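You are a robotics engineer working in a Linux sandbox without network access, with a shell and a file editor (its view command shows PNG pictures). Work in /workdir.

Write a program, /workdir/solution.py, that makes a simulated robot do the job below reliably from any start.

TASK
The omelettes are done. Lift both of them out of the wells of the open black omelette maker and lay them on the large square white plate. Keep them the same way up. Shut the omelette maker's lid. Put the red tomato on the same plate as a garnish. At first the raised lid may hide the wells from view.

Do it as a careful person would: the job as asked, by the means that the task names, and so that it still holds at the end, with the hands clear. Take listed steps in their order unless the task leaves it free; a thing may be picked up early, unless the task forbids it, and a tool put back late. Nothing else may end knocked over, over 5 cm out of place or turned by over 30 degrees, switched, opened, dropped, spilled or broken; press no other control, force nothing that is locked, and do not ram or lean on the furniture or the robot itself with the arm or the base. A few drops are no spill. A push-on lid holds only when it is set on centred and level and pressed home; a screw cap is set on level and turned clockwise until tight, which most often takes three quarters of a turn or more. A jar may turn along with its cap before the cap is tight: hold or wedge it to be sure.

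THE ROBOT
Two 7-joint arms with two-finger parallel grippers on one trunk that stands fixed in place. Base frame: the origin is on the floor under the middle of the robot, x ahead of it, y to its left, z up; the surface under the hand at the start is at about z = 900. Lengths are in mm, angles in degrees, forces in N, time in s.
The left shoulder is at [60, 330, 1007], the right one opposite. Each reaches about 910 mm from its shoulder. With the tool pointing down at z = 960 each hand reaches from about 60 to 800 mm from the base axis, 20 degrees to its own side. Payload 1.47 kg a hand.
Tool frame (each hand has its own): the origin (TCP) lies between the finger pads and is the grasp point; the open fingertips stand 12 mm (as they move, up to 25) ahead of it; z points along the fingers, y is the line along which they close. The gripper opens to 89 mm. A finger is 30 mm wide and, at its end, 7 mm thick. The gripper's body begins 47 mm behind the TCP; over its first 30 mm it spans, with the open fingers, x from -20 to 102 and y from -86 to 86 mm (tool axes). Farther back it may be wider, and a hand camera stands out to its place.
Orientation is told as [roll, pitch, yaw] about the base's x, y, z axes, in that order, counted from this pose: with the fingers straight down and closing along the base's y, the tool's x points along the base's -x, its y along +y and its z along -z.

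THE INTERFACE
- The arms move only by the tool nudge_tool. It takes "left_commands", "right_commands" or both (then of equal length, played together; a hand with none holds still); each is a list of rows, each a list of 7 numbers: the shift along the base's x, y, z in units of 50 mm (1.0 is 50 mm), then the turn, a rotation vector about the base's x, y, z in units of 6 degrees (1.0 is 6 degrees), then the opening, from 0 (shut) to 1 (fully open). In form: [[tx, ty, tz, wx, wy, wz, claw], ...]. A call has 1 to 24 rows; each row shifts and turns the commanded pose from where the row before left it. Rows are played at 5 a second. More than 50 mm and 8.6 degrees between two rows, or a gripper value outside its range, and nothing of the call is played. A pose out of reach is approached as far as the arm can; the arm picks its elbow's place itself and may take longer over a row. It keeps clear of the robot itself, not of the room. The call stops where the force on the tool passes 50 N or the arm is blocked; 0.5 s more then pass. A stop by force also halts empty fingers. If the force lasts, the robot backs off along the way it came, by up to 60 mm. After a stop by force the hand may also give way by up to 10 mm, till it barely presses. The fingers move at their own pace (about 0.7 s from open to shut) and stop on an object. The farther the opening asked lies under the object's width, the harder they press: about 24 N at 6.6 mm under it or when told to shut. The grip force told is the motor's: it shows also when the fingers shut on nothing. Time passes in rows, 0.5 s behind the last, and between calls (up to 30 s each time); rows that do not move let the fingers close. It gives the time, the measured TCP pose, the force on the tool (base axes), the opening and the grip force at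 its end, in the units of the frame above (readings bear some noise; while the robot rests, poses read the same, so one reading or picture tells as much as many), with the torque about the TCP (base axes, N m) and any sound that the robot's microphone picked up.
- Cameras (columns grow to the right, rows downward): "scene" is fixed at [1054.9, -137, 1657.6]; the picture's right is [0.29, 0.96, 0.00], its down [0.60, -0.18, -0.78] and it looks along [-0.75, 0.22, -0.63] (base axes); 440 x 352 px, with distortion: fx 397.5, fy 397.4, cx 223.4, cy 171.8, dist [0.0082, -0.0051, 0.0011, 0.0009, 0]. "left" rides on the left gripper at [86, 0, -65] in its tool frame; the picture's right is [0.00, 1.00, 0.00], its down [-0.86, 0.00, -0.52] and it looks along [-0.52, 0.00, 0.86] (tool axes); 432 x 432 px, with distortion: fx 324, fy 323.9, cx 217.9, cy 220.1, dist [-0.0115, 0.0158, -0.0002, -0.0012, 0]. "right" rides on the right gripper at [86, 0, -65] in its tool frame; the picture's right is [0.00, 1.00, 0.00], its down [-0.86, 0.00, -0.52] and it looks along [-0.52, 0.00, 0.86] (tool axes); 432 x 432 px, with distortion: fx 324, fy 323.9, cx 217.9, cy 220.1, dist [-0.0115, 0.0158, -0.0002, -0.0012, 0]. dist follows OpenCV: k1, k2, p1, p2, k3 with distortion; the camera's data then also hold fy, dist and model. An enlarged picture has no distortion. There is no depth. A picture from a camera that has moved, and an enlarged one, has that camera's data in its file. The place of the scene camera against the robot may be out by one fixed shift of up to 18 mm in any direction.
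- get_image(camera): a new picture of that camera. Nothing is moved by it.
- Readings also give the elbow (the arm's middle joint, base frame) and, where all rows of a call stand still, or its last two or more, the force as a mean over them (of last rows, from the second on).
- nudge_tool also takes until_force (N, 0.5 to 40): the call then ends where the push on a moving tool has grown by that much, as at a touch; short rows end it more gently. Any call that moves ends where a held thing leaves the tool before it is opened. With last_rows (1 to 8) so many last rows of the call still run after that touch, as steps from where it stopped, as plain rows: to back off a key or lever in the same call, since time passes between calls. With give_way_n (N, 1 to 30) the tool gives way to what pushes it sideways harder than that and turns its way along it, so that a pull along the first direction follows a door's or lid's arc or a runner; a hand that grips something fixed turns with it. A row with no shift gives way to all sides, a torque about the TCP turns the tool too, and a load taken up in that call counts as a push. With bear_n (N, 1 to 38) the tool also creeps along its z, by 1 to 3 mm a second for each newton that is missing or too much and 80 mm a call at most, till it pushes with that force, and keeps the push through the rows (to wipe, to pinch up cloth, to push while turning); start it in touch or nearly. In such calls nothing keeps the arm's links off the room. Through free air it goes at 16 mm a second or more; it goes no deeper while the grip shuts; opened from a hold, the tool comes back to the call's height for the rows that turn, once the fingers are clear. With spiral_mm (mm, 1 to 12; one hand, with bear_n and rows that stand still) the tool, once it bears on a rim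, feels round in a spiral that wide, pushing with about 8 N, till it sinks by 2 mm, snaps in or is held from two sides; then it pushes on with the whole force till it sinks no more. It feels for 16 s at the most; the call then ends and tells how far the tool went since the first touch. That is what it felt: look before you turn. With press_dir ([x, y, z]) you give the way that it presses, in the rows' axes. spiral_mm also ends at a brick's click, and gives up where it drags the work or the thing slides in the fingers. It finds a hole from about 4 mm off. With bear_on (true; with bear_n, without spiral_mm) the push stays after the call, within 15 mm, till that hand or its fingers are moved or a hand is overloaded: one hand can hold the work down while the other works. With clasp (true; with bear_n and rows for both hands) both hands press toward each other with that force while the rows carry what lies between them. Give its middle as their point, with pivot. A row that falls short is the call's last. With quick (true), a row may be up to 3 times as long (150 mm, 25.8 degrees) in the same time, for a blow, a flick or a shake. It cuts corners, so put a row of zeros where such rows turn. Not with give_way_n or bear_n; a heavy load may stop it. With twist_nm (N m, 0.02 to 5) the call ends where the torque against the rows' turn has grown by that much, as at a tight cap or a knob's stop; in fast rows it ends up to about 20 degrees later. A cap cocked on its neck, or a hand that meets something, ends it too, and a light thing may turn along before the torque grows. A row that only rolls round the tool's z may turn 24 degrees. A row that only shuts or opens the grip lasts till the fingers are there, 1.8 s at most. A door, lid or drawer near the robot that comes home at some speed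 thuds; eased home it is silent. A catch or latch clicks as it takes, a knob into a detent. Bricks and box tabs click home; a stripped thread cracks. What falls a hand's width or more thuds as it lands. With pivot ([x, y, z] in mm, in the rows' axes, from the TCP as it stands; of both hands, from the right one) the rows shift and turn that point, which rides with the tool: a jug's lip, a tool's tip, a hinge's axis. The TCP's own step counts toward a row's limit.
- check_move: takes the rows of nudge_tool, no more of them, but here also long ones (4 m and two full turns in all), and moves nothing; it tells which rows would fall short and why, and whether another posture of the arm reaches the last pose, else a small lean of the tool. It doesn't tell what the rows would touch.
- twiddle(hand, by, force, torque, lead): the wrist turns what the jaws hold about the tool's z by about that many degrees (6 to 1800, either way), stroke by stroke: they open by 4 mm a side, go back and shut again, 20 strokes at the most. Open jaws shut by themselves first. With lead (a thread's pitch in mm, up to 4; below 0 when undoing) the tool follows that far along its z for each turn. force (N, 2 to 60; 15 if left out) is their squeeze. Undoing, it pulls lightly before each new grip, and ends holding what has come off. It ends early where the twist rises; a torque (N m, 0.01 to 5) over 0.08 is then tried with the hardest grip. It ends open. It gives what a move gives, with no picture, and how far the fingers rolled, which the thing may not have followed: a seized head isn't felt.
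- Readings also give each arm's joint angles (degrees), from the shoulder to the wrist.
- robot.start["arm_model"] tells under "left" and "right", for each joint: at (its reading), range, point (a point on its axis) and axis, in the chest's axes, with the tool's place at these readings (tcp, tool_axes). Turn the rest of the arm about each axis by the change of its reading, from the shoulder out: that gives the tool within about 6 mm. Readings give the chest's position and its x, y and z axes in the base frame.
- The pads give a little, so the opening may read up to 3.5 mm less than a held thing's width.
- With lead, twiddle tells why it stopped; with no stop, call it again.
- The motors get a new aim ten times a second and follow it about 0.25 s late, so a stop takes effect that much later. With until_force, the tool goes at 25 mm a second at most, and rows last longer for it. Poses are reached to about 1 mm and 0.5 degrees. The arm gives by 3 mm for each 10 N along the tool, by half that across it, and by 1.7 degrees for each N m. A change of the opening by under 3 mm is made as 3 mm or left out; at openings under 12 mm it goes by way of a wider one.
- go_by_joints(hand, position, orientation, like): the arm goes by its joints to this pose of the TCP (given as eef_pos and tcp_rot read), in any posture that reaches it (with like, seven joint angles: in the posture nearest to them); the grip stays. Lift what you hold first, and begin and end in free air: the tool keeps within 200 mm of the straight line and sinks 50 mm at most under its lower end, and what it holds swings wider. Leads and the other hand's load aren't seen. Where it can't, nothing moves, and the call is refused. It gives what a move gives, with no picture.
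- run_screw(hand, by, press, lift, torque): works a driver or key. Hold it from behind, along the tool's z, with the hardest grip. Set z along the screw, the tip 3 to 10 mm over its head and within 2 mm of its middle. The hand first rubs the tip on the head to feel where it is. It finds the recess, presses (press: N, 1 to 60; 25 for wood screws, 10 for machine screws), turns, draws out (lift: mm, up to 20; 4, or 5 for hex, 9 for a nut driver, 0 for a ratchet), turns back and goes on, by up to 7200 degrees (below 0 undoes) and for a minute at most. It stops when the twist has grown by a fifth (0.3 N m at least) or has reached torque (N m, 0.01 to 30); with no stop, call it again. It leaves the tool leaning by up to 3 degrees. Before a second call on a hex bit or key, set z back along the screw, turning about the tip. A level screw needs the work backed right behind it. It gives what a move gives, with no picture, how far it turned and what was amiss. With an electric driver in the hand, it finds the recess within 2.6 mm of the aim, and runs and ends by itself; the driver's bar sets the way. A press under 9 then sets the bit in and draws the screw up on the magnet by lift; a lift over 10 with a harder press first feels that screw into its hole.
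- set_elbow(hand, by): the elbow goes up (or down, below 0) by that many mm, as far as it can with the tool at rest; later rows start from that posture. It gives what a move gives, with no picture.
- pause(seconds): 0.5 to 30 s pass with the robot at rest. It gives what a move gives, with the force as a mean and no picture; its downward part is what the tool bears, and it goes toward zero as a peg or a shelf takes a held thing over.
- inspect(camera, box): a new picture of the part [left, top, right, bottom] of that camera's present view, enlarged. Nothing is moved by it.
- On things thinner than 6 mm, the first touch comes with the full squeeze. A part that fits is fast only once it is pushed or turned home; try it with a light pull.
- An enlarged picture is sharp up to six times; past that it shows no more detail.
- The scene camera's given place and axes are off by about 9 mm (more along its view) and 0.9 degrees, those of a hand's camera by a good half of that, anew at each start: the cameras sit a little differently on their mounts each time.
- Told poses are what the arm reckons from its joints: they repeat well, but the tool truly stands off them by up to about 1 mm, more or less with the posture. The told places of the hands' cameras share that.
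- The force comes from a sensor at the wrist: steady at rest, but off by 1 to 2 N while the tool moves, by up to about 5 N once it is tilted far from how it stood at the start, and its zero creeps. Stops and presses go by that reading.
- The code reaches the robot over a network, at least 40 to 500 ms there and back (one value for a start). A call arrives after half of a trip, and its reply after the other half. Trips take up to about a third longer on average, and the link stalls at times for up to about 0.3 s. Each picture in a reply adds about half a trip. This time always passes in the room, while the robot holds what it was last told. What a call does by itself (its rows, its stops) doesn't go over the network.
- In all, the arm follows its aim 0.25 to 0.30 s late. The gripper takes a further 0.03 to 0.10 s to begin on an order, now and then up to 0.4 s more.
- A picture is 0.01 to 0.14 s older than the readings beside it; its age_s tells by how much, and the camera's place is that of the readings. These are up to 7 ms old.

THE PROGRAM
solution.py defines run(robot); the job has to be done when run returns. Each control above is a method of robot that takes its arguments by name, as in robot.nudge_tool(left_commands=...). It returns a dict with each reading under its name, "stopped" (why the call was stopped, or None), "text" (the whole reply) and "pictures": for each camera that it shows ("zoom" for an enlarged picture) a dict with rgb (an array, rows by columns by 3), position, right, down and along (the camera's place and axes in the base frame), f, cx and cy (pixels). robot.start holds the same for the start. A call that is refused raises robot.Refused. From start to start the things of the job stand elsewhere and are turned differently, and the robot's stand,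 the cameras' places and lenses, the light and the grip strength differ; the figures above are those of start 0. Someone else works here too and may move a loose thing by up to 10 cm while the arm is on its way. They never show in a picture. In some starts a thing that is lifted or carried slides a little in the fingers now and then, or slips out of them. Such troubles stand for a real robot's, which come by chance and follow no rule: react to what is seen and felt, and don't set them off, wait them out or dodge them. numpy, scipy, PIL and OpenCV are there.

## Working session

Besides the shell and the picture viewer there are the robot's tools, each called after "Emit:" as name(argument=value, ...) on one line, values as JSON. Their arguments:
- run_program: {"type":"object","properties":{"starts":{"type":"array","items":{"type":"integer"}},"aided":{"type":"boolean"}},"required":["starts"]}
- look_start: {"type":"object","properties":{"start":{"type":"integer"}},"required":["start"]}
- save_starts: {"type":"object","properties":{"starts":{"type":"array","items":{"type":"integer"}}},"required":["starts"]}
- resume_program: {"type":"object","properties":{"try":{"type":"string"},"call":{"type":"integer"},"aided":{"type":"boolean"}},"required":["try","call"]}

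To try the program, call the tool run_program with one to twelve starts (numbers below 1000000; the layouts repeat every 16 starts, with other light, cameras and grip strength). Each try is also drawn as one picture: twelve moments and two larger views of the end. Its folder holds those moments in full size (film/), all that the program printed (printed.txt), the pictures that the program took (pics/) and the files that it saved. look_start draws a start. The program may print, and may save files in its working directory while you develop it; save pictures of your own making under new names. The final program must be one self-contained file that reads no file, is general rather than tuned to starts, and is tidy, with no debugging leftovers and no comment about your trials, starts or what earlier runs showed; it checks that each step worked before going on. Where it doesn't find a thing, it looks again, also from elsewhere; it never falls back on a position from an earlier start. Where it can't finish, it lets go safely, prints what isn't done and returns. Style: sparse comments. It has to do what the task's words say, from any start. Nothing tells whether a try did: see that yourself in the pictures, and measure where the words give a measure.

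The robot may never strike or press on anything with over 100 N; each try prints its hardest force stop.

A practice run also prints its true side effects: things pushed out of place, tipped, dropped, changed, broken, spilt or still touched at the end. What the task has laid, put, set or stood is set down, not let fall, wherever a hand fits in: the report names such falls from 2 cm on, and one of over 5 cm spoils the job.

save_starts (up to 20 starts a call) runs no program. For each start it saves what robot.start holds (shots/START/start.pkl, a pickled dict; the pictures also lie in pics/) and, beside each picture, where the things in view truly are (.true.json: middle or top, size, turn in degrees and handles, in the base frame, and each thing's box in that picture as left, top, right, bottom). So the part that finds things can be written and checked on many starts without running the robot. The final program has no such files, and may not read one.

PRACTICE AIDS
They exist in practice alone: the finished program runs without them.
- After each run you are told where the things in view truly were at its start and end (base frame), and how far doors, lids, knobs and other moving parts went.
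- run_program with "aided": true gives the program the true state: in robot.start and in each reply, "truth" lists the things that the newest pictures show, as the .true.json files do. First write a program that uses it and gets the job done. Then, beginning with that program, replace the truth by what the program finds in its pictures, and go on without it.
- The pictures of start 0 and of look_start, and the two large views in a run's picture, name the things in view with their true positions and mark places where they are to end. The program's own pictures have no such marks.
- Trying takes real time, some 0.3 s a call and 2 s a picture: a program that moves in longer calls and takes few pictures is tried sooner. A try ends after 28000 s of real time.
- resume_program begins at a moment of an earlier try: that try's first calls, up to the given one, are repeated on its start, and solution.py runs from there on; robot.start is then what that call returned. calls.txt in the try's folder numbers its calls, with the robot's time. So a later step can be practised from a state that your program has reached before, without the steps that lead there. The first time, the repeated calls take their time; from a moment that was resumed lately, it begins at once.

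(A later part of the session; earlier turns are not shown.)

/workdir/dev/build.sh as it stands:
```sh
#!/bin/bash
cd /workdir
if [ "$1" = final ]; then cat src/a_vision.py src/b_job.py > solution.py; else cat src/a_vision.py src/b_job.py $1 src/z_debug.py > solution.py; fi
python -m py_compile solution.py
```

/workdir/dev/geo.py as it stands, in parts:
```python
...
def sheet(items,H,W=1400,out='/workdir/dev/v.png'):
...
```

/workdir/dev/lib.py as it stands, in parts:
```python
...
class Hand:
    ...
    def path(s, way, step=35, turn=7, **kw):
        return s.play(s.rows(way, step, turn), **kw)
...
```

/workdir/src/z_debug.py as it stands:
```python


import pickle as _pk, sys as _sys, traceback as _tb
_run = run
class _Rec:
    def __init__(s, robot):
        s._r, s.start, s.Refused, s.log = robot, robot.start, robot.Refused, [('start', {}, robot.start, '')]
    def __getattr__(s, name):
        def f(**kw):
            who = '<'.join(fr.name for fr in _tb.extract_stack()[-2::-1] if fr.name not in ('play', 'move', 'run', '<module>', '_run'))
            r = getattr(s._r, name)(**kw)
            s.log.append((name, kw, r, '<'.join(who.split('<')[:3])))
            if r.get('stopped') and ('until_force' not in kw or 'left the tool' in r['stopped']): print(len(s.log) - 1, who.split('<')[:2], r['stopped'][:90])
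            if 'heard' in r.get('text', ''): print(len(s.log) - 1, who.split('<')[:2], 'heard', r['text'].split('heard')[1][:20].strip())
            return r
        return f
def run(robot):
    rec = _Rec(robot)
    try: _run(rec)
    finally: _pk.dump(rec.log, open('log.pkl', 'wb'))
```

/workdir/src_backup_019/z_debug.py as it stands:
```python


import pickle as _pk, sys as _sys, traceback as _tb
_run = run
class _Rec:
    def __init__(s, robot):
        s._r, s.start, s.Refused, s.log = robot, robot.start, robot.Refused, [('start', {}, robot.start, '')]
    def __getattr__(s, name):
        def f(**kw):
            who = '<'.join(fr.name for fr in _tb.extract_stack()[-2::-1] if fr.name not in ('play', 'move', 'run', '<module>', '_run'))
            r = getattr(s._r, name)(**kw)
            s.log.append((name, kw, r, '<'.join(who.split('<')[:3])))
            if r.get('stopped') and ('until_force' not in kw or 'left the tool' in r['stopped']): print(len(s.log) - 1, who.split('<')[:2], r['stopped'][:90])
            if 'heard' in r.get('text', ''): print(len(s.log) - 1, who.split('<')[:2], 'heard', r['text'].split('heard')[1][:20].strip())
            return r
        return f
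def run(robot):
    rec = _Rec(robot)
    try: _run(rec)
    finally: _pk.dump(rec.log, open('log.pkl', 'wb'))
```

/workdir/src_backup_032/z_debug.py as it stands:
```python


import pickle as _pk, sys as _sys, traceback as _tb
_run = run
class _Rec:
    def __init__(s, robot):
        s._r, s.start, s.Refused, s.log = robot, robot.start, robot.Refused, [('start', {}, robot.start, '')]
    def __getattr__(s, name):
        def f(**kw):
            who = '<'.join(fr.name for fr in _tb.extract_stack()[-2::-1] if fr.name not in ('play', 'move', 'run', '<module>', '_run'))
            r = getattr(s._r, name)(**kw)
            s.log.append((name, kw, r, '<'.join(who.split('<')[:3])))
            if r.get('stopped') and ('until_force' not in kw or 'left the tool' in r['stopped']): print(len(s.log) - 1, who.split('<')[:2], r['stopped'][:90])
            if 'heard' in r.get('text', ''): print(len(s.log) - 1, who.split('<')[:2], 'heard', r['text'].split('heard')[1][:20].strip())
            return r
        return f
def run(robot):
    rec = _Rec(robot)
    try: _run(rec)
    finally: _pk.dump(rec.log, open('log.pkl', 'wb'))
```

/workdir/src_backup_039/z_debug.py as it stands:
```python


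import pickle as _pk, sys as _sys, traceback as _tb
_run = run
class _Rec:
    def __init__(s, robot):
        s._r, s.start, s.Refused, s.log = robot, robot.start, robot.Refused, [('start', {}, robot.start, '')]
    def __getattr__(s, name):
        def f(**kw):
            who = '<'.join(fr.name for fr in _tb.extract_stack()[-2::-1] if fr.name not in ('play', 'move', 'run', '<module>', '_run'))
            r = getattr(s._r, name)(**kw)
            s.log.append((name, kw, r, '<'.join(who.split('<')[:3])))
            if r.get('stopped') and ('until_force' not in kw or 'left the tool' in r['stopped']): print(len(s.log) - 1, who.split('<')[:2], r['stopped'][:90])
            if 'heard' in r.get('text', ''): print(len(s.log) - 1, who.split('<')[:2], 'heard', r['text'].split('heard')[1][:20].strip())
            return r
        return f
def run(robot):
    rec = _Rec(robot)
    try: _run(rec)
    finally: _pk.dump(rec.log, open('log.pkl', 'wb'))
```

Emit:
run_program(starts=[103,104,105,106,107,108,109,110,111,112,113,114])

```text
start 103: the program ran to its end; ended at 193 s after 112 calls; force stops 0; side effects: none; picture: runs/050_start103/film.png
truly, at the start (base frame, mm): omelette middle [625.0, 62.0, 948.0]; square dinner plate middle [500.0, -135.0, 915.0], turned 87.0 degrees; omelette middle [648.0, 162.0, 948.0]; omelette maker lid middle [539.0, 134.0, 1038.0], turned to 99.0 degrees (shut 0.0, open 99.0); tomato middle [417.0, -303.0, 934.0]; omelette maker switch middle [519.0, 138.0, 1032.0], turned to -11.0 degrees (shut -11.0, open 11.0); parsley bunch middle [615.0, 343.0, 962.0], turned 90.0 degrees; spinach leaf middle [596.0, -277.0, 979.0], turned -167.0 degrees
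truly, at the end (base frame, mm): omelette middle [511.0, -173.0, 919.0]; square dinner plate middle [500.0, -135.0, 915.0], turned 87.0 degrees; omelette middle [512.0, -99.0, 919.0]; omelette maker lid middle [655.0, 109.0, 970.0], turned to -0.0 degrees (shut 0.0, open 99.0); tomato middle [451.0, -141.0, 942.0]; small whisk middle [477.0, -479.0, 982.0], turned 91.0 degrees; measuring jug middle [497.0, -465.0, 941.0], turned -112.0 degrees; spinach leaf middle [596.0, -277.0, 979.0], turned -167.0 degrees; spinach leaf middle [621.0, -315.0, 984.0], turned 131.0 degrees; spinach leaf middle [604.0, -303.0, 968.0], turned -20.0 degrees; spinach leaf middle [609.0, -284.0, 975.0], turned -8.0 degrees; spinach leaf middle [603.0, -279.0, 954.0], turned 68.0 degrees; omelette maker switch middle [653.0, 110.0, 991.0], turned to -11.0 degrees (shut -11.0, open 11.0); spinach leaf middle [616.0, -330.0, 958.0], turned 164.0 degrees; spinach leaf middle [639.0, -326.0, 977.0], turned 142.0 degrees; spinach leaf middle [632.0, -343.0, 970.0], turned 97.0 degrees
truly, parts that move: omelette maker lid turns from 0 (shut) to 99 (open) degrees: 99 at the start, -0 to 99 on the way, -0 at the end; omelette maker switch turns from -11 (shut) to 11 (open) degrees: -11 at the start, -11 to -11 on the way, -11 at the end
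Both omelettes and the tomato are on the plate, and the lid is shut.

start 104: the program ran to its end; ended at 186 s after 109 calls; force stops 0; side effects: none; picture: runs/050_start104/film.png
truly, at the start (base frame, mm): omelette middle [575.0, 112.0, 948.0]; square dinner plate middle [450.0, -85.0, 915.0], turned 87.0 degrees; omelette middle [598.0, 212.0, 948.0]; omelette maker lid middle [489.0, 184.0, 1038.0], turned to 99.0 degrees (shut 0.0, open 99.0); tomato middle [363.0, -259.0, 934.0]; omelette maker switch middle [469.0, 188.0, 1032.0], turned to -11.0 degrees (shut -11.0, open 11.0); spinach leaf middle [546.0, -227.0, 979.0], turned -167.0 degrees; spinach leaf middle [559.0, -234.0, 975.0], turned -8.0 degrees; spinach leaf middle [564.0, -235.0, 970.0], turned -38.0 degrees; spinach leaf middle [553.0, -229.0, 954.0], turned 68.0 degrees; spinach leaf middle [554.0, -253.0, 968.0], turned -20.0 degrees; spinach leaf middle [571.0, -265.0, 984.0], turned 131.0 degrees; spinach leaf middle [595.0, -229.0, 988.0], turned -95.0 degrees; spinach leaf middle [578.0, -203.0, 958.0], turned -119.0 degrees; spinach leaf middle [588.0, -239.0, 978.0], turned -87.0 degrees; spinach leaf middle [599.0, -209.0, 971.0], turned 100.0 degrees
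truly, at the end (base frame, mm): omelette middle [469.0, -121.0, 919.0]; square dinner plate middle [451.0, -85.0, 915.0], turned 87.0 degrees; omelette middle [469.0, -49.0, 920.0]; omelette maker lid middle [603.0, 159.0, 970.0], turned to -0.0 degrees (shut 0.0, open 99.0); tomato middle [408.0, -82.0, 942.0]; small whisk middle [427.0, -429.0, 982.0], turned 91.0 degrees; measuring jug middle [447.0, -415.0, 941.0], turned -112.0 degrees; spinach leaf middle [546.0, -227.0, 979.0], turned -167.0 degrees; spinach leaf middle [571.0, -265.0, 984.0], turned 131.0 degrees; spinach leaf middle [554.0, -253.0, 968.0], turned -20.0 degrees; spinach leaf middle [559.0, -234.0, 975.0], turned -8.0 degrees; spinach leaf middle [553.0, -229.0, 954.0], turned 68.0 degrees; omelette maker switch middle [602.0, 160.0, 991.0], turned to -11.0 degrees (shut -11.0, open 11.0); spinach leaf middle [566.0, -280.0, 958.0], turned 164.0 degrees; spinach leaf middle [589.0, -277.0, 977.0], turned 142.0 degrees; spinach leaf middle [582.0, -293.0, 970.0], turned 97.0 degrees
truly, parts that move: omelette maker lid turns from 0 (shut) to 99 (open) degrees: 99 at the start, -0 to 99 on the way, -0 at the end; omelette maker switch turns from -11 (shut) to 11 (open) degrees: -11 at the start, -11 to -11 on the way, -11 at the end
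Both omelettes and the tomato are on the plate, and the lid is shut.

start 105: the program ran to its end; ended at 197 s after 109 calls; force stops 0; side effects: none; picture: runs/050_start105/film.png
truly, at the start (base frame, mm): omelette middle [575.0, 112.0, 948.0]; square dinner plate middle [446.0, -84.0, 915.0], turned 90.0 degrees; omelette middle [598.0, 212.0, 948.0]; omelette maker lid middle [489.0, 184.0, 1038.0], turned to 99.0 degrees (shut 0.0, open 99.0); tomato middle [353.0, -263.0, 934.0]; omelette maker switch middle [469.0, 188.0, 1032.0], turned to -11.0 degrees (shut -11.0, open 11.0); spinach leaf middle [546.0, -227.0, 979.0], turned -167.0 degrees; spinach leaf middle [559.0, -234.0, 975.0], turned -8.0 degrees; spinach leaf middle [564.0, -235.0, 970.0], turned -38.0 degrees; spinach leaf middle [553.0, -229.0, 954.0], turned 68.0 degrees; spinach leaf middle [554.0, -253.0, 968.0], turned -20.0 degrees; spinach leaf middle [571.0, -265.0, 984.0], turned 131.0 degrees; spinach leaf middle [595.0, -229.0, 988.0], turned -95.0 degrees; spinach leaf middle [578.0, -203.0, 958.0], turned -119.0 degrees; parsley bunch middle [565.0, 393.0, 962.0], turned 90.0 degrees; spinach leaf middle [588.0, -239.0, 978.0], turned -87.0 degrees
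truly, at the end (base frame, mm): omelette middle [461.0, -122.0, 919.0]; square dinner plate middle [446.0, -84.0, 915.0], turned 89.0 degrees; omelette middle [461.0, -50.0, 919.0]; omelette maker lid middle [605.0, 159.0, 970.0], turned to -0.0 degrees (shut 0.0, open 99.0); tomato middle [398.0, -92.0, 942.0]; small whisk middle [427.0, -429.0, 982.0], turned 91.0 degrees; measuring jug middle [447.0, -415.0, 941.0], turned -112.0 degrees; spinach leaf middle [546.0, -227.0, 979.0], turned -167.0 degrees; spinach leaf middle [571.0, -265.0, 984.0], turned 131.0 degrees; spinach leaf middle [554.0, -253.0, 968.0], turned -20.0 degrees; spinach leaf middle [559.0, -234.0, 975.0], turned -8.0 degrees; spinach leaf middle [553.0, -229.0, 954.0], turned 68.0 degrees; spinach leaf middle [566.0, -280.0, 958.0], turned 164.0 degrees; omelette maker switch middle [603.0, 159.0, 991.0], turned to -11.0 degrees (shut -11.0, open 11.0); spinach leaf middle [589.0, -277.0, 977.0], turned 142.0 degrees; spinach leaf middle [582.0, -293.0, 970.0], turned 97.0 degrees
truly, parts that move: omelette maker lid turns from 0 (shut) to 99 (open) degrees: 99 at the start, -0 to 99 on the way, -0 at the end; omelette maker switch turns from -11 (shut) to 11 (open) degrees: -11 at the start, -11 to -11 on the way, -11 at the end
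Both omelettes and the tomato are on the plate, and the lid is shut.

start 106: the program ran to its end; ended at 226 s after 130 calls; force stops 0; side effects: none; picture: runs/050_start106/film.png
truly, at the start (base frame, mm): omelette middle [625.0, 112.0, 948.0]; square dinner plate middle [496.0, -84.0, 915.0], turned 89.0 degrees; omelette middle [648.0, 212.0, 948.0]; omelette maker lid middle [539.0, 183.0, 1038.0], turned to 99.0 degrees (shut 0.0, open 99.0); tomato middle [449.0, -275.0, 934.0]; omelette maker switch middle [519.0, 188.0, 1032.0], turned to -11.0 degrees (shut -11.0, open 11.0); spinach leaf middle [596.0, -227.0, 979.0], turned -167.0 degrees; spinach leaf middle [609.0, -234.0, 975.0], turned -8.0 degrees
truly, at the end (base frame, mm): omelette middle [512.0, -120.0, 919.0]; square dinner plate middle [496.0, -84.0, 915.0], turned 89.0 degrees; omelette middle [513.0, -48.0, 920.0]; omelette maker lid middle [653.0, 161.0, 970.0], turned to -0.0 degrees (shut 0.0, open 99.0); tomato middle [450.0, -83.0, 942.0]; small whisk middle [477.0, -429.0, 982.0], turned 91.0 degrees; measuring jug middle [496.0, -415.0, 941.0], turned -112.0 degrees; spinach leaf middle [596.0, -227.0, 979.0], turned -167.0 degrees; spinach leaf middle [621.0, -265.0, 984.0], turned 131.0 degrees; spinach leaf middle [604.0, -253.0, 968.0], turned -20.0 degrees; spinach leaf middle [609.0, -234.0, 975.0], turned -8.0 degrees; spinach leaf middle [614.0, -235.0, 970.0], turned -38.0 degrees; omelette maker switch middle [651.0, 161.0, 991.0], turned to -11.0 degrees (shut -11.0, open 11.0); spinach leaf middle [603.0, -229.0, 954.0], turned 68.0 degrees; spinach leaf middle [616.0, -280.0, 958.0], turned 164.0 degrees; spinach leaf middle [639.0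, -277.0, 977.0], turned 142.0 degrees
truly, parts that move: omelette maker lid turns from 0 (shut) to 99 (open) degrees: 99 at the start, -0 to 99 on the way, -0 at the end; omelette maker switch turns from -11 (shut) to 11 (open) degrees: -11 at the start, -11 to -11 on the way, -11 at the end
Both omelettes and the tomato are on the plate, and the lid is shut.

start 107: the program ran to its end; ended at 241 s after 118 calls; force stops 0; side effects: none; picture: runs/050_start107/film.png
truly, at the start (base frame, mm): omelette middle [525.0, 162.0, 948.0]; square dinner plate middle [396.0, -34.0, 915.0], turned 89.0 degrees; omelette middle [548.0, 262.0, 948.0]; omelette maker lid middle [439.0, 233.0, 1038.0], turned to 99.0 degrees (shut 0.0, open 99.0); tomato middle [518.0, -374.0, 934.0]; small whisk middle [377.0, -379.0, 982.0], turned 91.0 degrees; measuring jug middle [396.0, -365.0, 941.0], turned -112.0 degrees; spinach leaf middle [521.0, -215.0, 984.0], turned 131.0 degrees; spinach leaf middle [496.0, -177.0, 979.0], turned -167.0 degrees; spinach leaf middle [504.0, -203.0, 968.0], turned -20.0 degrees; spinach leaf middle [532.0, -244.0, 970.0], turned 97.0 degrees; spinach leaf middle [539.0, -227.0, 977.0], turned 142.0 degrees; spinach leaf middle [516.0, -230.0, 958.0], turned 164.0 degrees; omelette maker switch middle [419.0, 238.0, 1032.0], turned to -11.0 degrees (shut -11.0, open 11.0); spinach leaf middle [509.0, -184.0, 975.0], turned -8.0 degrees; spinach leaf middle [555.0, -231.0, 984.0], turned 132.0 degrees
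truly, at the end (base frame, mm): omelette middle [413.0, -77.0, 919.0]; square dinner plate middle [396.0, -34.0, 915.0], turned 89.0 degrees; omelette middle [418.0, -2.0, 919.0]; omelette maker lid middle [554.0, 211.0, 970.0], turned to -0.0 degrees (shut 0.0, open 99.0); tomato middle [346.0, -30.0, 942.0]; small whisk middle [377.0, -379.0, 982.0], turned 91.0 degrees; measuring jug middle [396.0, -365.0, 941.0], turned -112.0 degrees; spinach leaf middle [496.0, -177.0, 979.0], turned -167.0 degrees; spinach leaf middle [521.0, -215.0, 984.0], turned 131.0 degrees; spinach leaf middle [504.0, -203.0, 968.0], turned -20.0 degrees; spinach leaf middle [509.0, -184.0, 975.0], turned -8.0 degrees; omelette maker switch middle [552.0, 211.0, 991.0], turned to -11.0 degrees (shut -11.0, open 11.0); spinach leaf middle [503.0, -179.0, 954.0], turned 68.0 degrees; spinach leaf middle [516.0, -230.0, 958.0], turned 164.0 degrees; spinach leaf middle [539.0, -227.0, 977.0], turned 142.0 degrees; spinach leaf middle [532.0, -244.0, 970.0], turned 97.0 degrees
truly, parts that move: omelette maker lid turns from 0 (shut) to 99 (open) degrees: 99 at the start, -0 to 99 on the way, -0 at the end; omelette maker switch turns from -11 (shut) to 11 (open) degrees: -11 at the start, -11 to -11 on the way, -11 at the end
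Both omelettes and the tomato are on the plate, and the lid is shut.

start 108: the program ran to its end; ended at 190 s after 112 calls; force stops 0; side effects: none; picture: runs/050_start108/film.png
truly, at the start (base frame, mm): omelette middle [575.0, 162.0, 948.0]; square dinner plate middle [446.0, -34.0, 915.0], turned 89.0 degrees; omelette middle [598.0, 262.0, 948.0]; omelette maker lid middle [489.0, 234.0, 1038.0], turned to 99.0 degrees (shut 0.0, open 99.0); tomato middle [359.0, -222.0, 934.0]; omelette maker switch middle [469.0, 238.0, 1032.0], turned to -11.0 degrees (shut -11.0, open 11.0); spinach leaf middle [546.0, -177.0, 979.0], turned -167.0 degrees; spinach leaf middle [559.0, -184.0, 975.0], turned -8.0 degrees; spinach leaf middle [564.0, -185.0, 970.0], turned -38.0 degrees; spinach leaf middle [553.0, -179.0, 954.0], turned 68.0 degrees; spinach leaf middle [554.0, -203.0, 968.0], turned -20.0 degrees; spinach leaf middle [571.0, -215.0, 984.0], turned 131.0 degrees; spinach leaf middle [595.0, -179.0, 988.0], turned -95.0 degrees; spinach leaf middle [578.0, -153.0, 958.0], turned -119.0 degrees; spinach leaf middle [588.0, -189.0, 978.0], turned -87.0 degrees; spinach leaf middle [599.0, -159.0, 971.0], turned 100.0 degrees
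truly, at the end (base frame, mm): omelette middle [460.0, -70.0, 919.0]; square dinner plate middle [446.0, -34.0, 915.0], turned 89.0 degrees; omelette middle [460.0, 3.0, 920.0]; omelette maker lid middle [606.0, 211.0, 970.0], turned to -0.0 degrees (shut 0.0, open 99.0); tomato middle [396.0, -39.0, 942.0]; small whisk middle [427.0, -379.0, 982.0], turned 91.0 degrees; measuring jug middle [447.0, -365.0, 941.0], turned -112.0 degrees; spinach leaf middle [546.0, -177.0, 979.0], turned -167.0 degrees; spinach leaf middle [571.0, -215.0, 984.0], turned 131.0 degrees; spinach leaf middle [554.0, -203.0, 968.0], turned -20.0 degrees; spinach leaf middle [559.0, -184.0, 975.0], turned -8.0 degrees; spinach leaf middle [553.0, -179.0, 954.0], turned 68.0 degrees; omelette maker switch middle [604.0, 211.0, 991.0], turned to -11.0 degrees (shut -11.0, open 11.0); spinach leaf middle [566.0, -230.0, 958.0], turned 164.0 degrees; spinach leaf middle [589.0, -227.0, 977.0], turned 142.0 degrees; spinach leaf middle [582.0, -243.0, 970.0], turned 97.0 degrees
truly, parts that move: omelette maker lid turns from 0 (shut) to 99 (open) degrees: 99 at the start, -0 to 99 on the way, -0 at the end; omelette maker switch turns from -11 (shut) to 11 (open) degrees: -11 at the start, -11 to -11 on the way, -11 at the end
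Both omelettes and the tomato are on the plate, and the lid is shut.

start 109: the program ran to its end; ended at 215 s after 114 calls; force stops 0; side effects: none; picture: runs/050_start109/film.png
truly, at the start (base frame, mm): omelette middle [625.0, 162.0, 948.0]; square dinner plate middle [496.0, -34.0, 915.0], turned 89.0 degrees; omelette middle [648.0, 262.0, 948.0]; omelette maker lid middle [539.0, 234.0, 1038.0], turned to 99.0 degrees (shut 0.0, open 99.0); tomato middle [425.0, -215.0, 934.0]; omelette maker switch middle [519.0, 238.0, 1032.0], turned to -11.0 degrees (shut -11.0, open 11.0); spinach leaf middle [596.0, -177.0, 979.0], turned -167.0 degrees; spinach leaf middle [609.0, -184.0, 975.0], turned -8.0 degrees; spinach leaf middle [604.0, -203.0, 968.0], turned -20.0 degrees; spinach leaf middle [614.0, -185.0, 970.0], turned -38.0 degrees; spinach leaf middle [603.0, -179.0, 954.0], turned 68.0 degrees; spinach leaf middle [621.0, -215.0, 984.0], turned 131.0 degrees; small whisk middle [477.0, -379.0, 982.0], turned 91.0 degrees; spinach leaf middle [645.0, -179.0, 988.0], turned -95.0 degrees; spinach leaf middle [628.0, -153.0, 958.0], turned -119.0 degrees
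truly, at the end (base frame, mm): omelette middle [506.0, -68.0, 918.0]; square dinner plate middle [496.0, -34.0, 915.0], turned 89.0 degrees; omelette middle [507.0, 6.0, 920.0]; omelette maker lid middle [655.0, 210.0, 970.0], turned to -0.0 degrees (shut 0.0, open 99.0); tomato middle [446.0, -31.0, 942.0]; small whisk middle [477.0, -379.0, 982.0], turned 91.0 degrees; measuring jug middle [497.0, -365.0, 941.0], turned -112.0 degrees; spinach leaf middle [596.0, -177.0, 979.0], turned -167.0 degrees; spinach leaf middle [621.0, -215.0, 984.0], turned 131.0 degrees; spinach leaf middle [604.0, -203.0, 968.0], turned -20.0 degrees; spinach leaf middle [609.0, -184.0, 975.0], turned -8.0 degrees; spinach leaf middle [603.0, -179.0, 954.0], turned 68.0 degrees; omelette maker switch middle [653.0, 210.0, 991.0], turned to -11.0 degrees (shut -11.0, open 11.0); spinach leaf middle [616.0, -230.0, 958.0], turned 164.0 degrees; spinach leaf middle [639.0, -226.0, 977.0], turned 142.0 degrees; spinach leaf middle [632.0, -243.0, 970.0], turned 97.0 degrees
truly, parts that move: omelette maker lid turns from 0 (shut) to 99 (open) degrees: 99 at the start, -0 to 99 on the way, -0 at the end; omelette maker switch turns from -11 (shut) to 11 (open) degrees: -11 at the start, -11 to -11 on the way, -11 at the end
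Both omelettes and the tomato are on the plate, and the lid is shut.

start 110: the program ran to its end; ended at 191 s after 109 calls; force stops 0; side effects: none; picture: runs/050_start110/film.png
truly, at the start (base frame, mm): omelette middle [575.0, 162.0, 948.0]; square dinner plate middle [450.0, -35.0, 915.0], turned 87.0 degrees; omelette middle [598.0, 262.0, 948.0]; omelette maker lid middle [489.0, 234.0, 1038.0], turned to 99.0 degrees (shut 0.0, open 99.0); tomato middle [372.0, -207.0, 934.0]; omelette maker switch middle [469.0, 238.0, 1032.0], turned to -11.0 degrees (shut -11.0, open 11.0); spinach leaf middle [546.0, -177.0, 979.0], turned -167.0 degrees; spinach leaf middle [559.0, -184.0, 975.0], turned -8.0 degrees; spinach leaf middle [564.0, -185.0, 970.0], turned -38.0 degrees; spinach leaf middle [554.0, -203.0, 968.0], turned -20.0 degrees; spinach leaf middle [571.0, -215.0, 984.0], turned 131.0 degrees; spinach leaf middle [553.0, -179.0, 954.0], turned 68.0 degrees; spinach leaf middle [595.0, -179.0, 988.0], turned -95.0 degrees; spinach leaf middle [578.0, -153.0, 958.0], turned -119.0 degrees; spinach leaf middle [588.0, -189.0, 978.0], turned -87.0 degrees; spinach leaf middle [599.0, -159.0, 971.0], turned 100.0 degrees
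truly, at the end (base frame, mm): omelette middle [471.0, -73.0, 919.0]; square dinner plate middle [451.0, -36.0, 915.0], turned 86.0 degrees; omelette middle [472.0, -1.0, 920.0]; omelette maker lid middle [605.0, 209.0, 970.0], turned to -0.0 degrees (shut 0.0, open 99.0); tomato middle [409.0, -36.0, 942.0]; small whisk middle [427.0, -379.0, 982.0], turned 91.0 degrees; measuring jug middle [447.0, -365.0, 941.0], turned -112.0 degrees; spinach leaf middle [546.0, -177.0, 979.0], turned -167.0 degrees; spinach leaf middle [571.0, -215.0, 984.0], turned 131.0 degrees; spinach leaf middle [554.0, -203.0, 968.0], turned -20.0 degrees; spinach leaf middle [559.0, -184.0, 975.0], turned -8.0 degrees; omelette maker switch middle [603.0, 210.0, 991.0], turned to -11.0 degrees (shut -11.0, open 11.0); spinach leaf middle [553.0, -179.0, 954.0], turned 68.0 degrees; spinach leaf middle [566.0, -230.0, 958.0], turned 164.0 degrees; spinach leaf middle [589.0, -227.0, 977.0], turned 142.0 degrees; spinach leaf middle [582.0, -243.0, 970.0], turned 97.0 degrees
truly, parts that move: omelette maker lid turns from 0 (shut) to 99 (open) degrees: 99 at the start, -0 to 99 on the way, -0 at the end; omelette maker switch turns from -11 (shut) to 11 (open) degrees: -11 at the start, -11 to -11 on the way, -11 at the end
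Both omelettes and the tomato are on the plate, and the lid is shut.

start 111: the program ran to its end; ended at 201 s after 111 calls; force stops 0; side effects: none; picture: runs/050_start111/film.png
truly, at the start (base frame, mm): omelette middle [575.0, 112.0, 948.0]; square dinner plate middle [445.0, -85.0, 915.0], turned 89.0 degrees; omelette middle [598.0, 212.0, 948.0]; omelette maker lid middle [489.0, 183.0, 1038.0], turned to 99.0 degrees (shut 0.0, open 99.0); tomato middle [370.0, -290.0, 934.0]; omelette maker switch middle [469.0, 188.0, 1032.0], turned to -11.0 degrees (shut -11.0, open 11.0); spinach leaf middle [546.0, -227.0, 979.0], turned -167.0 degrees; spinach leaf middle [559.0, -234.0, 975.0], turned -8.0 degrees; spinach leaf middle [564.0, -235.0, 970.0], turned -38.0 degrees; spinach leaf middle [553.0, -229.0, 954.0], turned 68.0 degrees; spinach leaf middle [554.0, -253.0, 968.0], turned -20.0 degrees; spinach leaf middle [578.0, -203.0, 958.0], turned -119.0 degrees; spinach leaf middle [595.0, -229.0, 988.0], turned -95.0 degrees; spinach leaf middle [571.0, -265.0, 984.0], turned 131.0 degrees; spinach leaf middle [598.0, -194.0, 967.0], turned -65.0 degrees; spinach leaf middle [598.0, -209.0, 971.0], turned 100.0 degrees
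truly, at the end (base frame, mm): omelette middle [460.0, -121.0, 919.0]; square dinner plate middle [445.0, -85.0, 915.0], turned 89.0 degrees; omelette middle [459.0, -49.0, 919.0]; omelette maker lid middle [603.0, 158.0, 970.0], turned to -0.0 degrees (shut 0.0, open 99.0); tomato middle [396.0, -94.0, 942.0]; small whisk middle [427.0, -429.0, 982.0], turned 91.0 degrees; measuring jug middle [446.0, -415.0, 941.0], turned -112.0 degrees; spinach leaf middle [546.0, -227.0, 979.0], turned -167.0 degrees; spinach leaf middle [571.0, -265.0, 984.0], turned 131.0 degrees; spinach leaf middle [554.0, -253.0, 968.0], turned -20.0 degrees; spinach leaf middle [559.0, -234.0, 975.0], turned -8.0 degrees; spinach leaf middle [553.0, -229.0, 954.0], turned 68.0 degrees; omelette maker switch middle [601.0, 159.0, 991.0], turned to -11.0 degrees (shut -11.0, open 11.0); spinach leaf middle [566.0, -280.0, 958.0], turned 164.0 degrees; spinach leaf middle [589.0, -277.0, 977.0], turned 142.0 degrees; spinach leaf middle [582.0, -294.0, 970.0], turned 97.0 degrees
truly, parts that move: omelette maker lid turns from 0 (shut) to 99 (open) degrees: 99 at the start, -0 to 99 on the way, -0 at the end; omelette maker switch turns from -11 (shut) to 11 (open) degrees: -11 at the start, -11 to -11 on the way, -11 at the end
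Both omelettes and the tomato are on the plate, and the lid is shut.

start 112: the program ran to its end; ended at 209 s after 114 calls; force stops 0; side effects: none; picture: runs/050_start112/film.png
truly, at the start (base frame, mm): omelette middle [575.0, 162.0, 948.0]; square dinner plate middle [446.0, -35.0, 915.0], turned 89.0 degrees; omelette middle [598.0, 262.0, 948.0]; omelette maker lid middle [489.0, 234.0, 1038.0], turned to 99.0 degrees (shut 0.0, open 99.0); tomato middle [389.0, -233.0, 934.0]; omelette maker switch middle [469.0, 238.0, 1032.0], turned to -11.0 degrees (shut -11.0, open 11.0); spinach leaf middle [546.0, -177.0, 979.0], turned -167.0 degrees; spinach leaf middle [559.0, -184.0, 975.0], turned -8.0 degrees; spinach leaf middle [554.0, -203.0, 968.0], turned -20.0 degrees; spinach leaf middle [564.0, -185.0, 970.0], turned -38.0 degrees; spinach leaf middle [571.0, -215.0, 984.0], turned 131.0 degrees; spinach leaf middle [553.0, -179.0, 954.0], turned 68.0 degrees; spinach leaf middle [595.0, -179.0, 988.0], turned -95.0 degrees; spinach leaf middle [578.0, -153.0, 958.0], turned -119.0 degrees; spinach leaf middle [588.0, -189.0, 978.0], turned -87.0 degrees; spinach leaf middle [599.0, -159.0, 971.0], turned 100.0 degrees
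truly, at the end (base frame, mm): omelette middle [461.0, -67.0, 919.0]; square dinner plate middle [446.0, -34.0, 915.0], turned 89.0 degrees; omelette middle [463.0, 3.0, 920.0]; omelette maker lid middle [604.0, 210.0, 970.0], turned to -0.0 degrees (shut 0.0, open 99.0); tomato middle [398.0, -28.0, 942.0]; small whisk middle [427.0, -379.0, 982.0], turned 91.0 degrees; measuring jug middle [447.0, -365.0, 941.0], turned -112.0 degrees; spinach leaf middle [546.0, -177.0, 979.0], turned -167.0 degrees; spinach leaf middle [571.0, -215.0, 984.0], turned 131.0 degrees; spinach leaf middle [554.0, -203.0, 968.0], turned -20.0 degrees; spinach leaf middle [559.0, -184.0, 975.0], turned -8.0 degrees; spinach leaf middle [553.0, -179.0, 954.0], turned 68.0 degrees; omelette maker switch middle [602.0, 210.0, 991.0], turned to -11.0 degrees (shut -11.0, open 11.0); spinach leaf middle [566.0, -230.0, 958.0], turned 164.0 degrees; spinach leaf middle [589.0, -227.0, 977.0], turned 142.0 degrees; spinach leaf middle [582.0, -243.0, 970.0], turned 97.0 degrees
truly, parts that move: omelette maker lid turns from 0 (shut) to 99 (open) degrees: 99 at the start, -0 to 99 on the way, -0 at the end; omelette maker switch turns from -11 (shut) to 11 (open) degrees: -11 at the start, -11 to -11 on the way, -11 at the end
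Both omelettes and the tomato are on the plate, and the lid is shut.

start 113: the program ran to its end; ended at 182 s after 110 calls; force stops 0; side effects: none; picture: runs/050_start113/film.png
truly, at the start (base frame, mm): omelette middle [575.0, 112.0, 948.0]; square dinner plate middle [446.0, -84.0, 915.0], turned 89.0 degrees; omelette middle [598.0, 212.0, 948.0]; omelette maker lid middle [489.0, 184.0, 1038.0], turned to 99.0 degrees (shut 0.0, open 99.0); tomato middle [387.0, -262.0, 934.0]; omelette maker switch middle [469.0, 188.0, 1032.0], turned to -11.0 degrees (shut -11.0, open 11.0); spinach leaf middle [546.0, -227.0, 979.0], turned -167.0 degrees; spinach leaf middle [559.0, -234.0, 975.0], turned -8.0 degrees; spinach leaf middle [564.0, -235.0, 970.0], turned -38.0 degrees; spinach leaf middle [554.0, -253.0, 968.0], turned -20.0 degrees; spinach leaf middle [553.0, -229.0, 954.0], turned 68.0 degrees; spinach leaf middle [571.0, -265.0, 984.0], turned 131.0 degrees; spinach leaf middle [595.0, -229.0, 988.0], turned -95.0 degrees; spinach leaf middle [578.0, -203.0, 958.0], turned -119.0 degrees; spinach leaf middle [588.0, -239.0, 978.0], turned -87.0 degrees; spinach leaf middle [599.0, -209.0, 971.0], turned 100.0 degrees
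truly, at the end (base frame, mm): omelette middle [458.0, -124.0, 919.0]; square dinner plate middle [446.0, -84.0, 915.0], turned 89.0 degrees; omelette middle [458.0, -50.0, 919.0]; omelette maker lid middle [605.0, 159.0, 970.0], turned to -0.0 degrees (shut 0.0, open 99.0); tomato middle [397.0, -92.0, 942.0]; small whisk middle [427.0, -429.0, 982.0], turned 91.0 degrees; measuring jug middle [447.0, -415.0, 941.0], turned -112.0 degrees; spinach leaf middle [546.0, -227.0, 979.0], turned -167.0 degrees; spinach leaf middle [571.0, -265.0, 984.0], turned 131.0 degrees; spinach leaf middle [554.0, -253.0, 968.0], turned -20.0 degrees; spinach leaf middle [559.0, -234.0, 975.0], turned -8.0 degrees; spinach leaf middle [553.0, -229.0, 954.0], turned 68.0 degrees; omelette maker switch middle [603.0, 159.0, 991.0], turned to -11.0 degrees (shut -11.0, open 11.0); spinach leaf middle [566.0, -280.0, 958.0], turned 164.0 degrees; spinach leaf middle [589.0, -277.0, 977.0], turned 142.0 degrees; spinach leaf middle [582.0, -293.0, 970.0], turned 97.0 degrees
truly, parts that move: omelette maker lid turns from 0 (shut) to 99 (open) degrees: 99 at the start, -0 to 99 on the way, -0 at the end; omelette maker switch turns from -11 (shut) to 11 (open) degrees: -11 at the start, -11 to -11 on the way, -11 at the end
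Both omelettes and the tomato are on the plate, and the lid is shut.

start 114: the program ran to its end; ended at 199 s after 110 calls; force stops 0; side effects: none; picture: runs/050_start114/film.png
truly, at the start (base frame, mm): omelette middle [575.0, 112.0, 948.0]; square dinner plate middle [446.0, -84.0, 915.0], turned 89.0 degrees; omelette middle [598.0, 212.0, 948.0]; omelette maker lid middle [489.0, 184.0, 1038.0], turned to 99.0 degrees (shut 0.0, open 99.0); tomato middle [352.0, -271.0, 934.0]; omelette maker switch middle [469.0, 188.0, 1032.0], turned to -11.0 degrees (shut -11.0, open 11.0); spinach leaf middle [546.0, -227.0, 979.0], turned -167.0 degrees; spinach leaf middle [559.0, -234.0, 975.0], turned -8.0 degrees; spinach leaf middle [564.0, -235.0, 970.0], turned -38.0 degrees; spinach leaf middle [553.0, -229.0, 954.0], turned 68.0 degrees; spinach leaf middle [554.0, -253.0, 968.0], turned -20.0 degrees; spinach leaf middle [571.0, -265.0, 984.0], turned 131.0 degrees; spinach leaf middle [595.0, -229.0, 988.0], turned -95.0 degrees; spinach leaf middle [578.0, -203.0, 958.0], turned -119.0 degrees; spinach leaf middle [588.0, -239.0, 978.0], turned -87.0 degrees; spinach leaf middle [599.0, -209.0, 971.0], turned 100.0 degrees
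truly, at the end (base frame, mm): omelette middle [458.0, -121.0, 919.0]; square dinner plate middle [446.0, -84.0, 915.0], turned 89.0 degrees; omelette middle [459.0, -48.0, 920.0]; omelette maker lid middle [601.0, 160.0, 970.0], turned to -0.0 degrees (shut 0.0, open 99.0); tomato middle [397.0, -90.0, 942.0]; small whisk middle [427.0, -429.0, 982.0], turned 91.0 degrees; measuring jug middle [447.0, -415.0, 941.0], turned -112.0 degrees; spinach leaf middle [546.0, -227.0, 979.0], turned -167.0 degrees; spinach leaf middle [571.0, -265.0, 984.0], turned 131.0 degrees; spinach leaf middle [554.0, -253.0, 968.0], turned -20.0 degrees; spinach leaf middle [559.0, -234.0, 975.0], turned -8.0 degrees; omelette maker switch middle [599.0, 161.0, 991.0], turned to -11.0 degrees (shut -11.0, open 11.0); spinach leaf middle [553.0, -229.0, 954.0], turned 68.0 degrees; spinach leaf middle [566.0, -280.0, 958.0], turned 164.0 degrees; spinach leaf middle [589.0, -277.0, 977.0], turned 142.0 degrees; spinach leaf middle [582.0, -293.0, 970.0], turned 97.0 degrees
truly, parts that move: omelette maker lid turns from 0 (shut) to 99 (open) degrees: 99 at the start, -0 to 99 on the way, -0 at the end; omelette maker switch turns from -11 (shut) to 11 (open) degrees: -11 at the start, -11 to -11 on the way, -11 at the end
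Both omelettes and the tomato are on the plate, and the lid is shut.
```

```bash
cd /workdir && ls runs/050_start106/film runs/050_start106/pics | grep -v json | tr '\n' ' '; echo; sed -n 1,3p runs/050_start106/calls.txt | cut -c1-200; sed -n '88,131p' runs/050_start106/calls.txt | cut -c1-170; grep -il "left the tool" runs/050_*/calls.txt; python - <<'EOF'
import sys,glob; sys.path.insert(0,'dev')
from geo import sheet
from PIL import Image; import numpy as np
items=[]
for s in range(103,115):
    f=sorted(glob.glob(f'runs/050_start{s}/pics/*_right.png'))[-1]
    items.append((s,np.array(Image.open(f).convert('RGB'))[90:340,150:400]))
sheet(items,330)
EOF
```

```text
runs/050_start106/film: 00_0s.png 01_20s.png 02_38s.png 03_50s.png 04_67s.png 05_86s.png 06_105s.png 07_126s.png 08_153s.png 09_173s.png 10_203s.png 11_226s.png  runs/050_start106/pics: 000_left.png 000_right.png 000_scene.png 002_right.png 004_left.png 007_left.png 010_left.png 014_left.png 016_left.png 036_right.png 043_right.png 046_left.png 065_right.png 072_right.png 077_left.png 107_right.png 109_right.png 111_right.png 115_right.png 117_right.png 131_right.png 133_right.png 135_right.png 139_right.png 141_right.png 151_left.png 160_right.png 
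1 2.6 s nudge_tool
2 2.8 s get_image
3 4.8 s nudge_tool
88 158.6 s get_image
89 160.1 s nudge_tool
90 163.9 s nudge_tool
91 164.1 s get_image
92 166.8 s nudge_tool
93 167.0 s get_image
94 170.4 s nudge_tool
95 171.5 s nudge_tool
96 172.9 s nudge_tool
97 174.3 s nudge_tool
98 175.2 s nudge_tool
99 176.1 s nudge_tool
100 177.8 s nudge_tool
101 178.9 s nudge_tool
102 180.3 s nudge_tool
103 182.0 s nudge_tool
104 186.1 s nudge_tool
105 186.2 s get_image
106 188.1 s nudge_tool
107 188.2 s get_image
108 191.4 s nudge_tool
109 191.5 s get_image
110 193.1 s nudge_tool
111 197.0 s nudge_tool
112 197.1 s get_image
113 199.8 s nudge_tool
114 200.0 s get_image
115 203.4 s nudge_tool
116 204.5 s nudge_tool
117 205.3 s nudge_tool
118 206.2 s nudge_tool
119 207.6 s nudge_tool
120 208.7 s nudge_tool
121 210.8 s nudge_tool
122 213.0 s nudge_tool
123 213.2 s get_image
124 214.4 s nudge_tool
125 217.3 s nudge_tool
126 218.4 s nudge_tool
127 220.1 s nudge_tool
128 221.7 s nudge_tool
129 225.9 s nudge_tool
130 226.1 s get_image
```

View /workdir/dev/v.png

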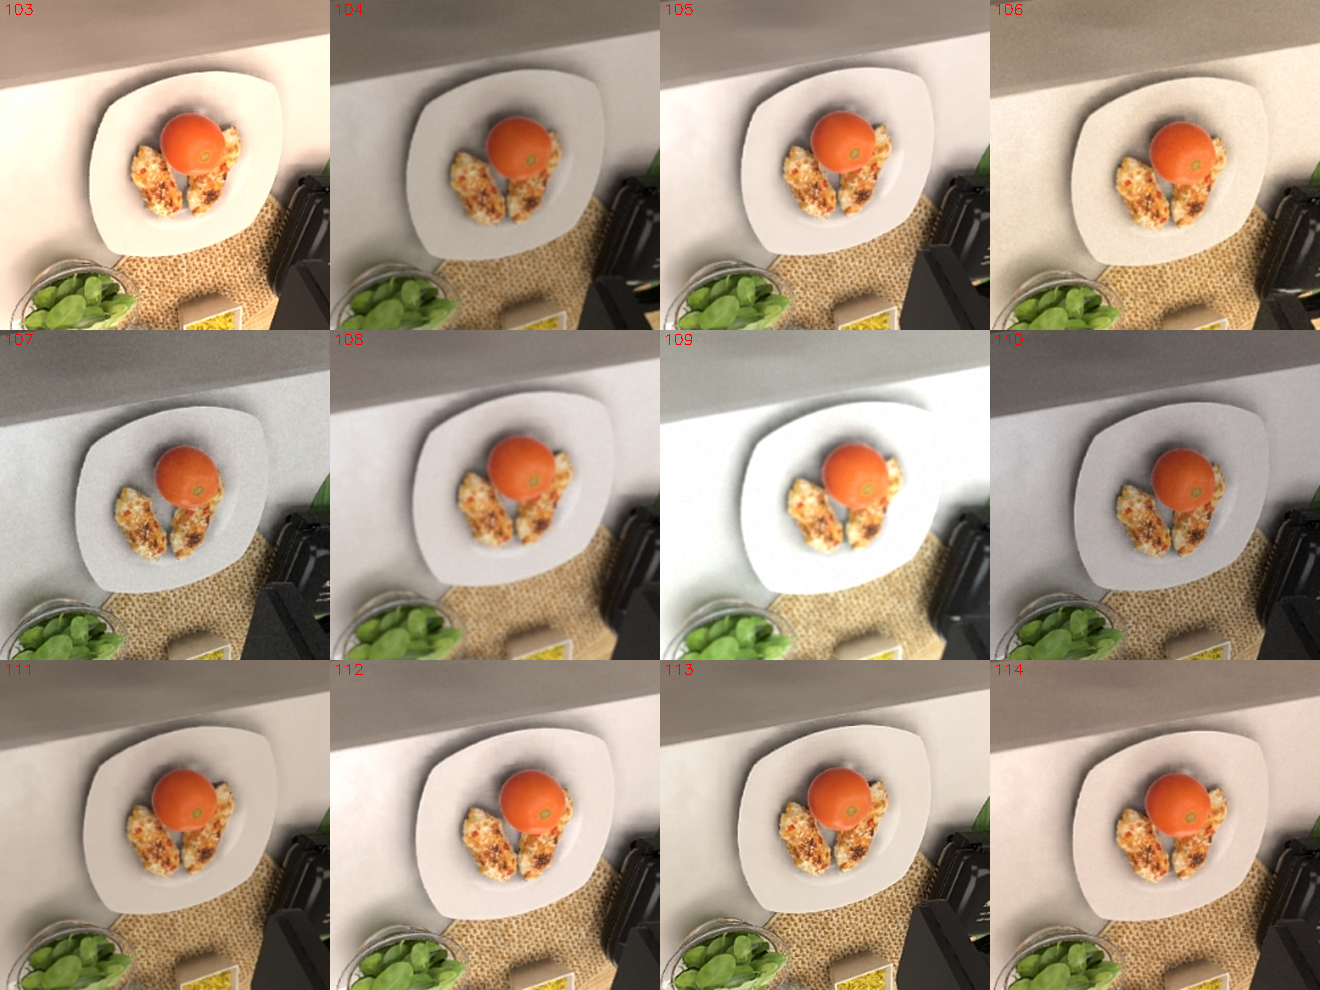

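```bash
cd /workdir && cat > solution.py <<'EOF'
import numpy as np
from PIL import Image
def run(robot):
    def rep(t, r):
        print(t, r['clock'], r['right_eef_pos'], r['right_tcp_rot'], 'F', r['right_wrist_force'], 'w', r['right_width'], 'g', r['right_grip_force'], (r.get('stopped') or '')[:70])
    def pic(n):
        r = robot.get_image(camera='right')
        print([t['centre'] for t in r.get('truth', []) if t['name'] == 'tomato'])
        Image.fromarray(np.asarray(r['pictures']['right']['rgb'], np.uint8)).save(f'z{n}.png')
    rep('start', robot.start)
    for o in (76, 73, 70, 67, 64, 61):
        r = robot.nudge_tool(right_commands=[[0, 0, 0, 0, 0, 0, o / 89]]); rep(o, r)
        if r['right_grip_force'] > 3.5: break
    r = robot.nudge_tool(right_commands=[[0, 0, 11.3 / 50, 0, 0, 0, o / 89]] * 4); rep('lift', r); pic(1)
EOF
```

```text
(no output)
```

Emit:
resume_program(try="050_start106", call=94, aided=true)

```text
start 106: the program ran to its end; ended at 179 s after 7 calls; force stops 0; side effects: tomato is still touched; picture: runs/051_start106/film.png
truly, at the start (base frame, mm): omelette middle [625.0, 112.0, 948.0]; square dinner plate middle [496.0, -84.0, 915.0], turned 89.0 degrees; omelette middle [648.0, 212.0, 948.0]; omelette maker lid middle [539.0, 183.0, 1038.0], turned to 99.0 degrees (shut 0.0, open 99.0); tomato middle [449.0, -275.0, 934.0]; omelette maker switch middle [519.0, 188.0, 1032.0], turned to -11.0 degrees (shut -11.0, open 11.0); spinach leaf middle [596.0, -227.0, 979.0], turned -167.0 degrees; spinach leaf middle [609.0, -234.0, 975.0], turned -8.0 degrees
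truly, at the end (base frame, mm): omelette middle [512.0, -120.0, 919.0]; square dinner plate middle [496.0, -84.0, 915.0], turned 90.0 degrees; omelette middle [513.0, -48.0, 920.0]; omelette maker lid middle [653.0, 161.0, 970.0], turned to -0.0 degrees (shut 0.0, open 99.0); tomato middle [449.0, -275.0, 978.0]; measuring jug middle [496.0, -415.0, 941.0], turned -112.0 degrees; small whisk middle [477.0, -429.0, 982.0], turned 91.0 degrees; spinach leaf middle [596.0, -227.0, 979.0], turned -167.0 degrees; spinach leaf middle [604.0, -253.0, 968.0], turned -20.0 degrees; spinach leaf middle [603.0, -229.0, 954.0], turned 68.0 degrees; spinach leaf middle [609.0, -234.0, 975.0], turned -8.0 degrees; spinach leaf middle [621.0, -265.0, 984.0], turned 131.0 degrees; spinach leaf middle [614.0, -235.0, 970.0], turned -38.0 degrees; spinach leaf middle [612.0, -252.0, 930.0], turned -72.0 degrees; spinach leaf middle [638.0, -239.0, 978.0], turned -87.0 degrees; spinach leaf middle [628.0, -203.0, 958.0], turned -119.0 degrees
truly, parts that move: omelette maker lid turns from 0 (shut) to 99 (open) degrees: 99 at the start, -0 to 99 on the way, -0 at the end; omelette maker switch turns from -11 (shut) to 11 (open) degrees: -11 at the start, -11 to -11 on the way, -11 at the end
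start 170.4 [448.9, -275.5, 940.5] [0.2, 0.0, -89.9] F [-0.1, 0.6, 0.3] w 88.8 g 0.1 
76 171.5 [448.8, -275.5, 940.6] [0.2, 0.0, -90.4] F [-0.2, 0.8, 0.0] w 76.0 g 0.0 
73 172.9 [448.8, -275.4, 940.6] [0.2, 0.0, -90.4] F [-0.2, 0.4, 0.1] w 72.8 g 0.0 
70 174.3 [448.8, -275.5, 940.6] [0.2, 0.0, -90.4] F [-0.1, 0.5, 0.1] w 70.0 g 0.1 
67 175.2 [448.8, -275.5, 940.6] [0.2, 0.0, -90.4] F [0.0, 0.5, 0.2] w 66.8 g 0.1 
64 176.1 [448.8, -275.4, 941.0] [0.2, 0.0, -90.4] F [-0.2, 0.4, 0.9] w 64.4 g 4.8 
lift 178.2 [448.7, -275.7, 986.0] [0.1, 0.0, -89.9] F [-0.1, 0.4, -2.0] w 63.6 g 5.7 
[[449.0, -275.0, 978.0]]
```

```bash
cd /workdir && cat > solution.py <<'EOF'
import numpy as np
from PIL import Image
def run(robot):
    r = robot.start
    print(r['clock'], r['right_eef_pos'], 'F', r['right_wrist_force'], 'w', r['right_width'], 'g', r['right_grip_force'], r.get('stopped'))
    print(r['text'][-300:])
    r = robot.get_image(camera='right')
    print([t['centre'] for t in r.get('truth', []) if t['name'] == 'tomato'])
EOF
```

```text
(no output)
```

Emit:
resume_program(try="050_start106", call=100, aided=true)

```text
start 106: the program ran to its end; ended at 178 s after 1 calls; force stops 0; side effects: tomato was let fall 3 cm into its place; picture: runs/052_start106/film.png
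truly, at the start (base frame, mm): omelette middle [625.0, 112.0, 948.0]; square dinner plate middle [496.0, -84.0, 915.0], turned 89.0 degrees; omelette middle [648.0, 212.0, 948.0]; omelette maker lid middle [539.0, 183.0, 1038.0], turned to 99.0 degrees (shut 0.0, open 99.0); tomato middle [449.0, -275.0, 934.0]; omelette maker switch middle [519.0, 188.0, 1032.0], turned to -11.0 degrees (shut -11.0, open 11.0); spinach leaf middle [596.0, -227.0, 979.0], turned -167.0 degrees; spinach leaf middle [609.0, -234.0, 975.0], turned -8.0 degrees
truly, at the end (base frame, mm): omelette middle [512.0, -120.0, 919.0]; square dinner plate middle [496.0, -84.0, 915.0], turned 90.0 degrees; omelette middle [513.0, -48.0, 920.0]; omelette maker lid middle [653.0, 161.0, 970.0], turned to -0.0 degrees (shut 0.0, open 99.0); tomato middle [449.0, -275.0, 934.0]; measuring jug middle [496.0, -415.0, 941.0], turned -112.0 degrees; small whisk middle [477.0, -429.0, 982.0], turned 91.0 degrees; spinach leaf middle [596.0, -227.0, 979.0], turned -167.0 degrees; spinach leaf middle [604.0, -253.0, 968.0], turned -20.0 degrees; spinach leaf middle [603.0, -229.0, 954.0], turned 68.0 degrees; spinach leaf middle [609.0, -234.0, 975.0], turned -8.0 degrees; spinach leaf middle [616.0, -280.0, 958.0], turned 164.0 degrees; spinach leaf middle [621.0, -265.0, 984.0], turned 131.0 degrees; spinach leaf middle [614.0, -235.0, 970.0], turned -38.0 degrees; spinach leaf middle [619.0, -242.0, 956.0], turned -13.0 degrees; spinach leaf middle [632.0, -294.0, 970.0], turned 97.0 degrees
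truly, parts that move: omelette maker lid turns from 0 (shut) to 99 (open) degrees: 99 at the start, -0 to 99 on the way, -0 at the end; omelette maker switch turns from -11 (shut) to 11 (open) degrees: -11 at the start, -11 to -11 on the way, -11 at the end
177.8 [448.9, -275.7, 986.2] F [-0.2, 0.5, -0.1] w 63.2 g 0.1 stopped in row 4 (right hand): the held thing left the tool; the commanded pose is now the measured one
ht_elbow: [35.0, -349.0, 1303.0]
right joints allow a turn about the tool's z of: [260.0, -100.0]
chest position: [0.0, 0.1, 1007.0]
chest axes: [[1.0, 0.0, 0.0], [0.0, 1.0, 0.0], [0.0, 0.0, 1.0]]
stopped in row 4 (right hand): the held thing left the tool; the commanded pose is now the measured one
[[449.0, -275.0, 934.0]]
```

```bash
cd /workdir && dev/build.sh final && md5sum solution.py dev/final_050.py
```

```text
00d3370996e4490b8197d77fb3b966d1  solution.py
00d3370996e4490b8197d77fb3b966d1  dev/final_050.py
```

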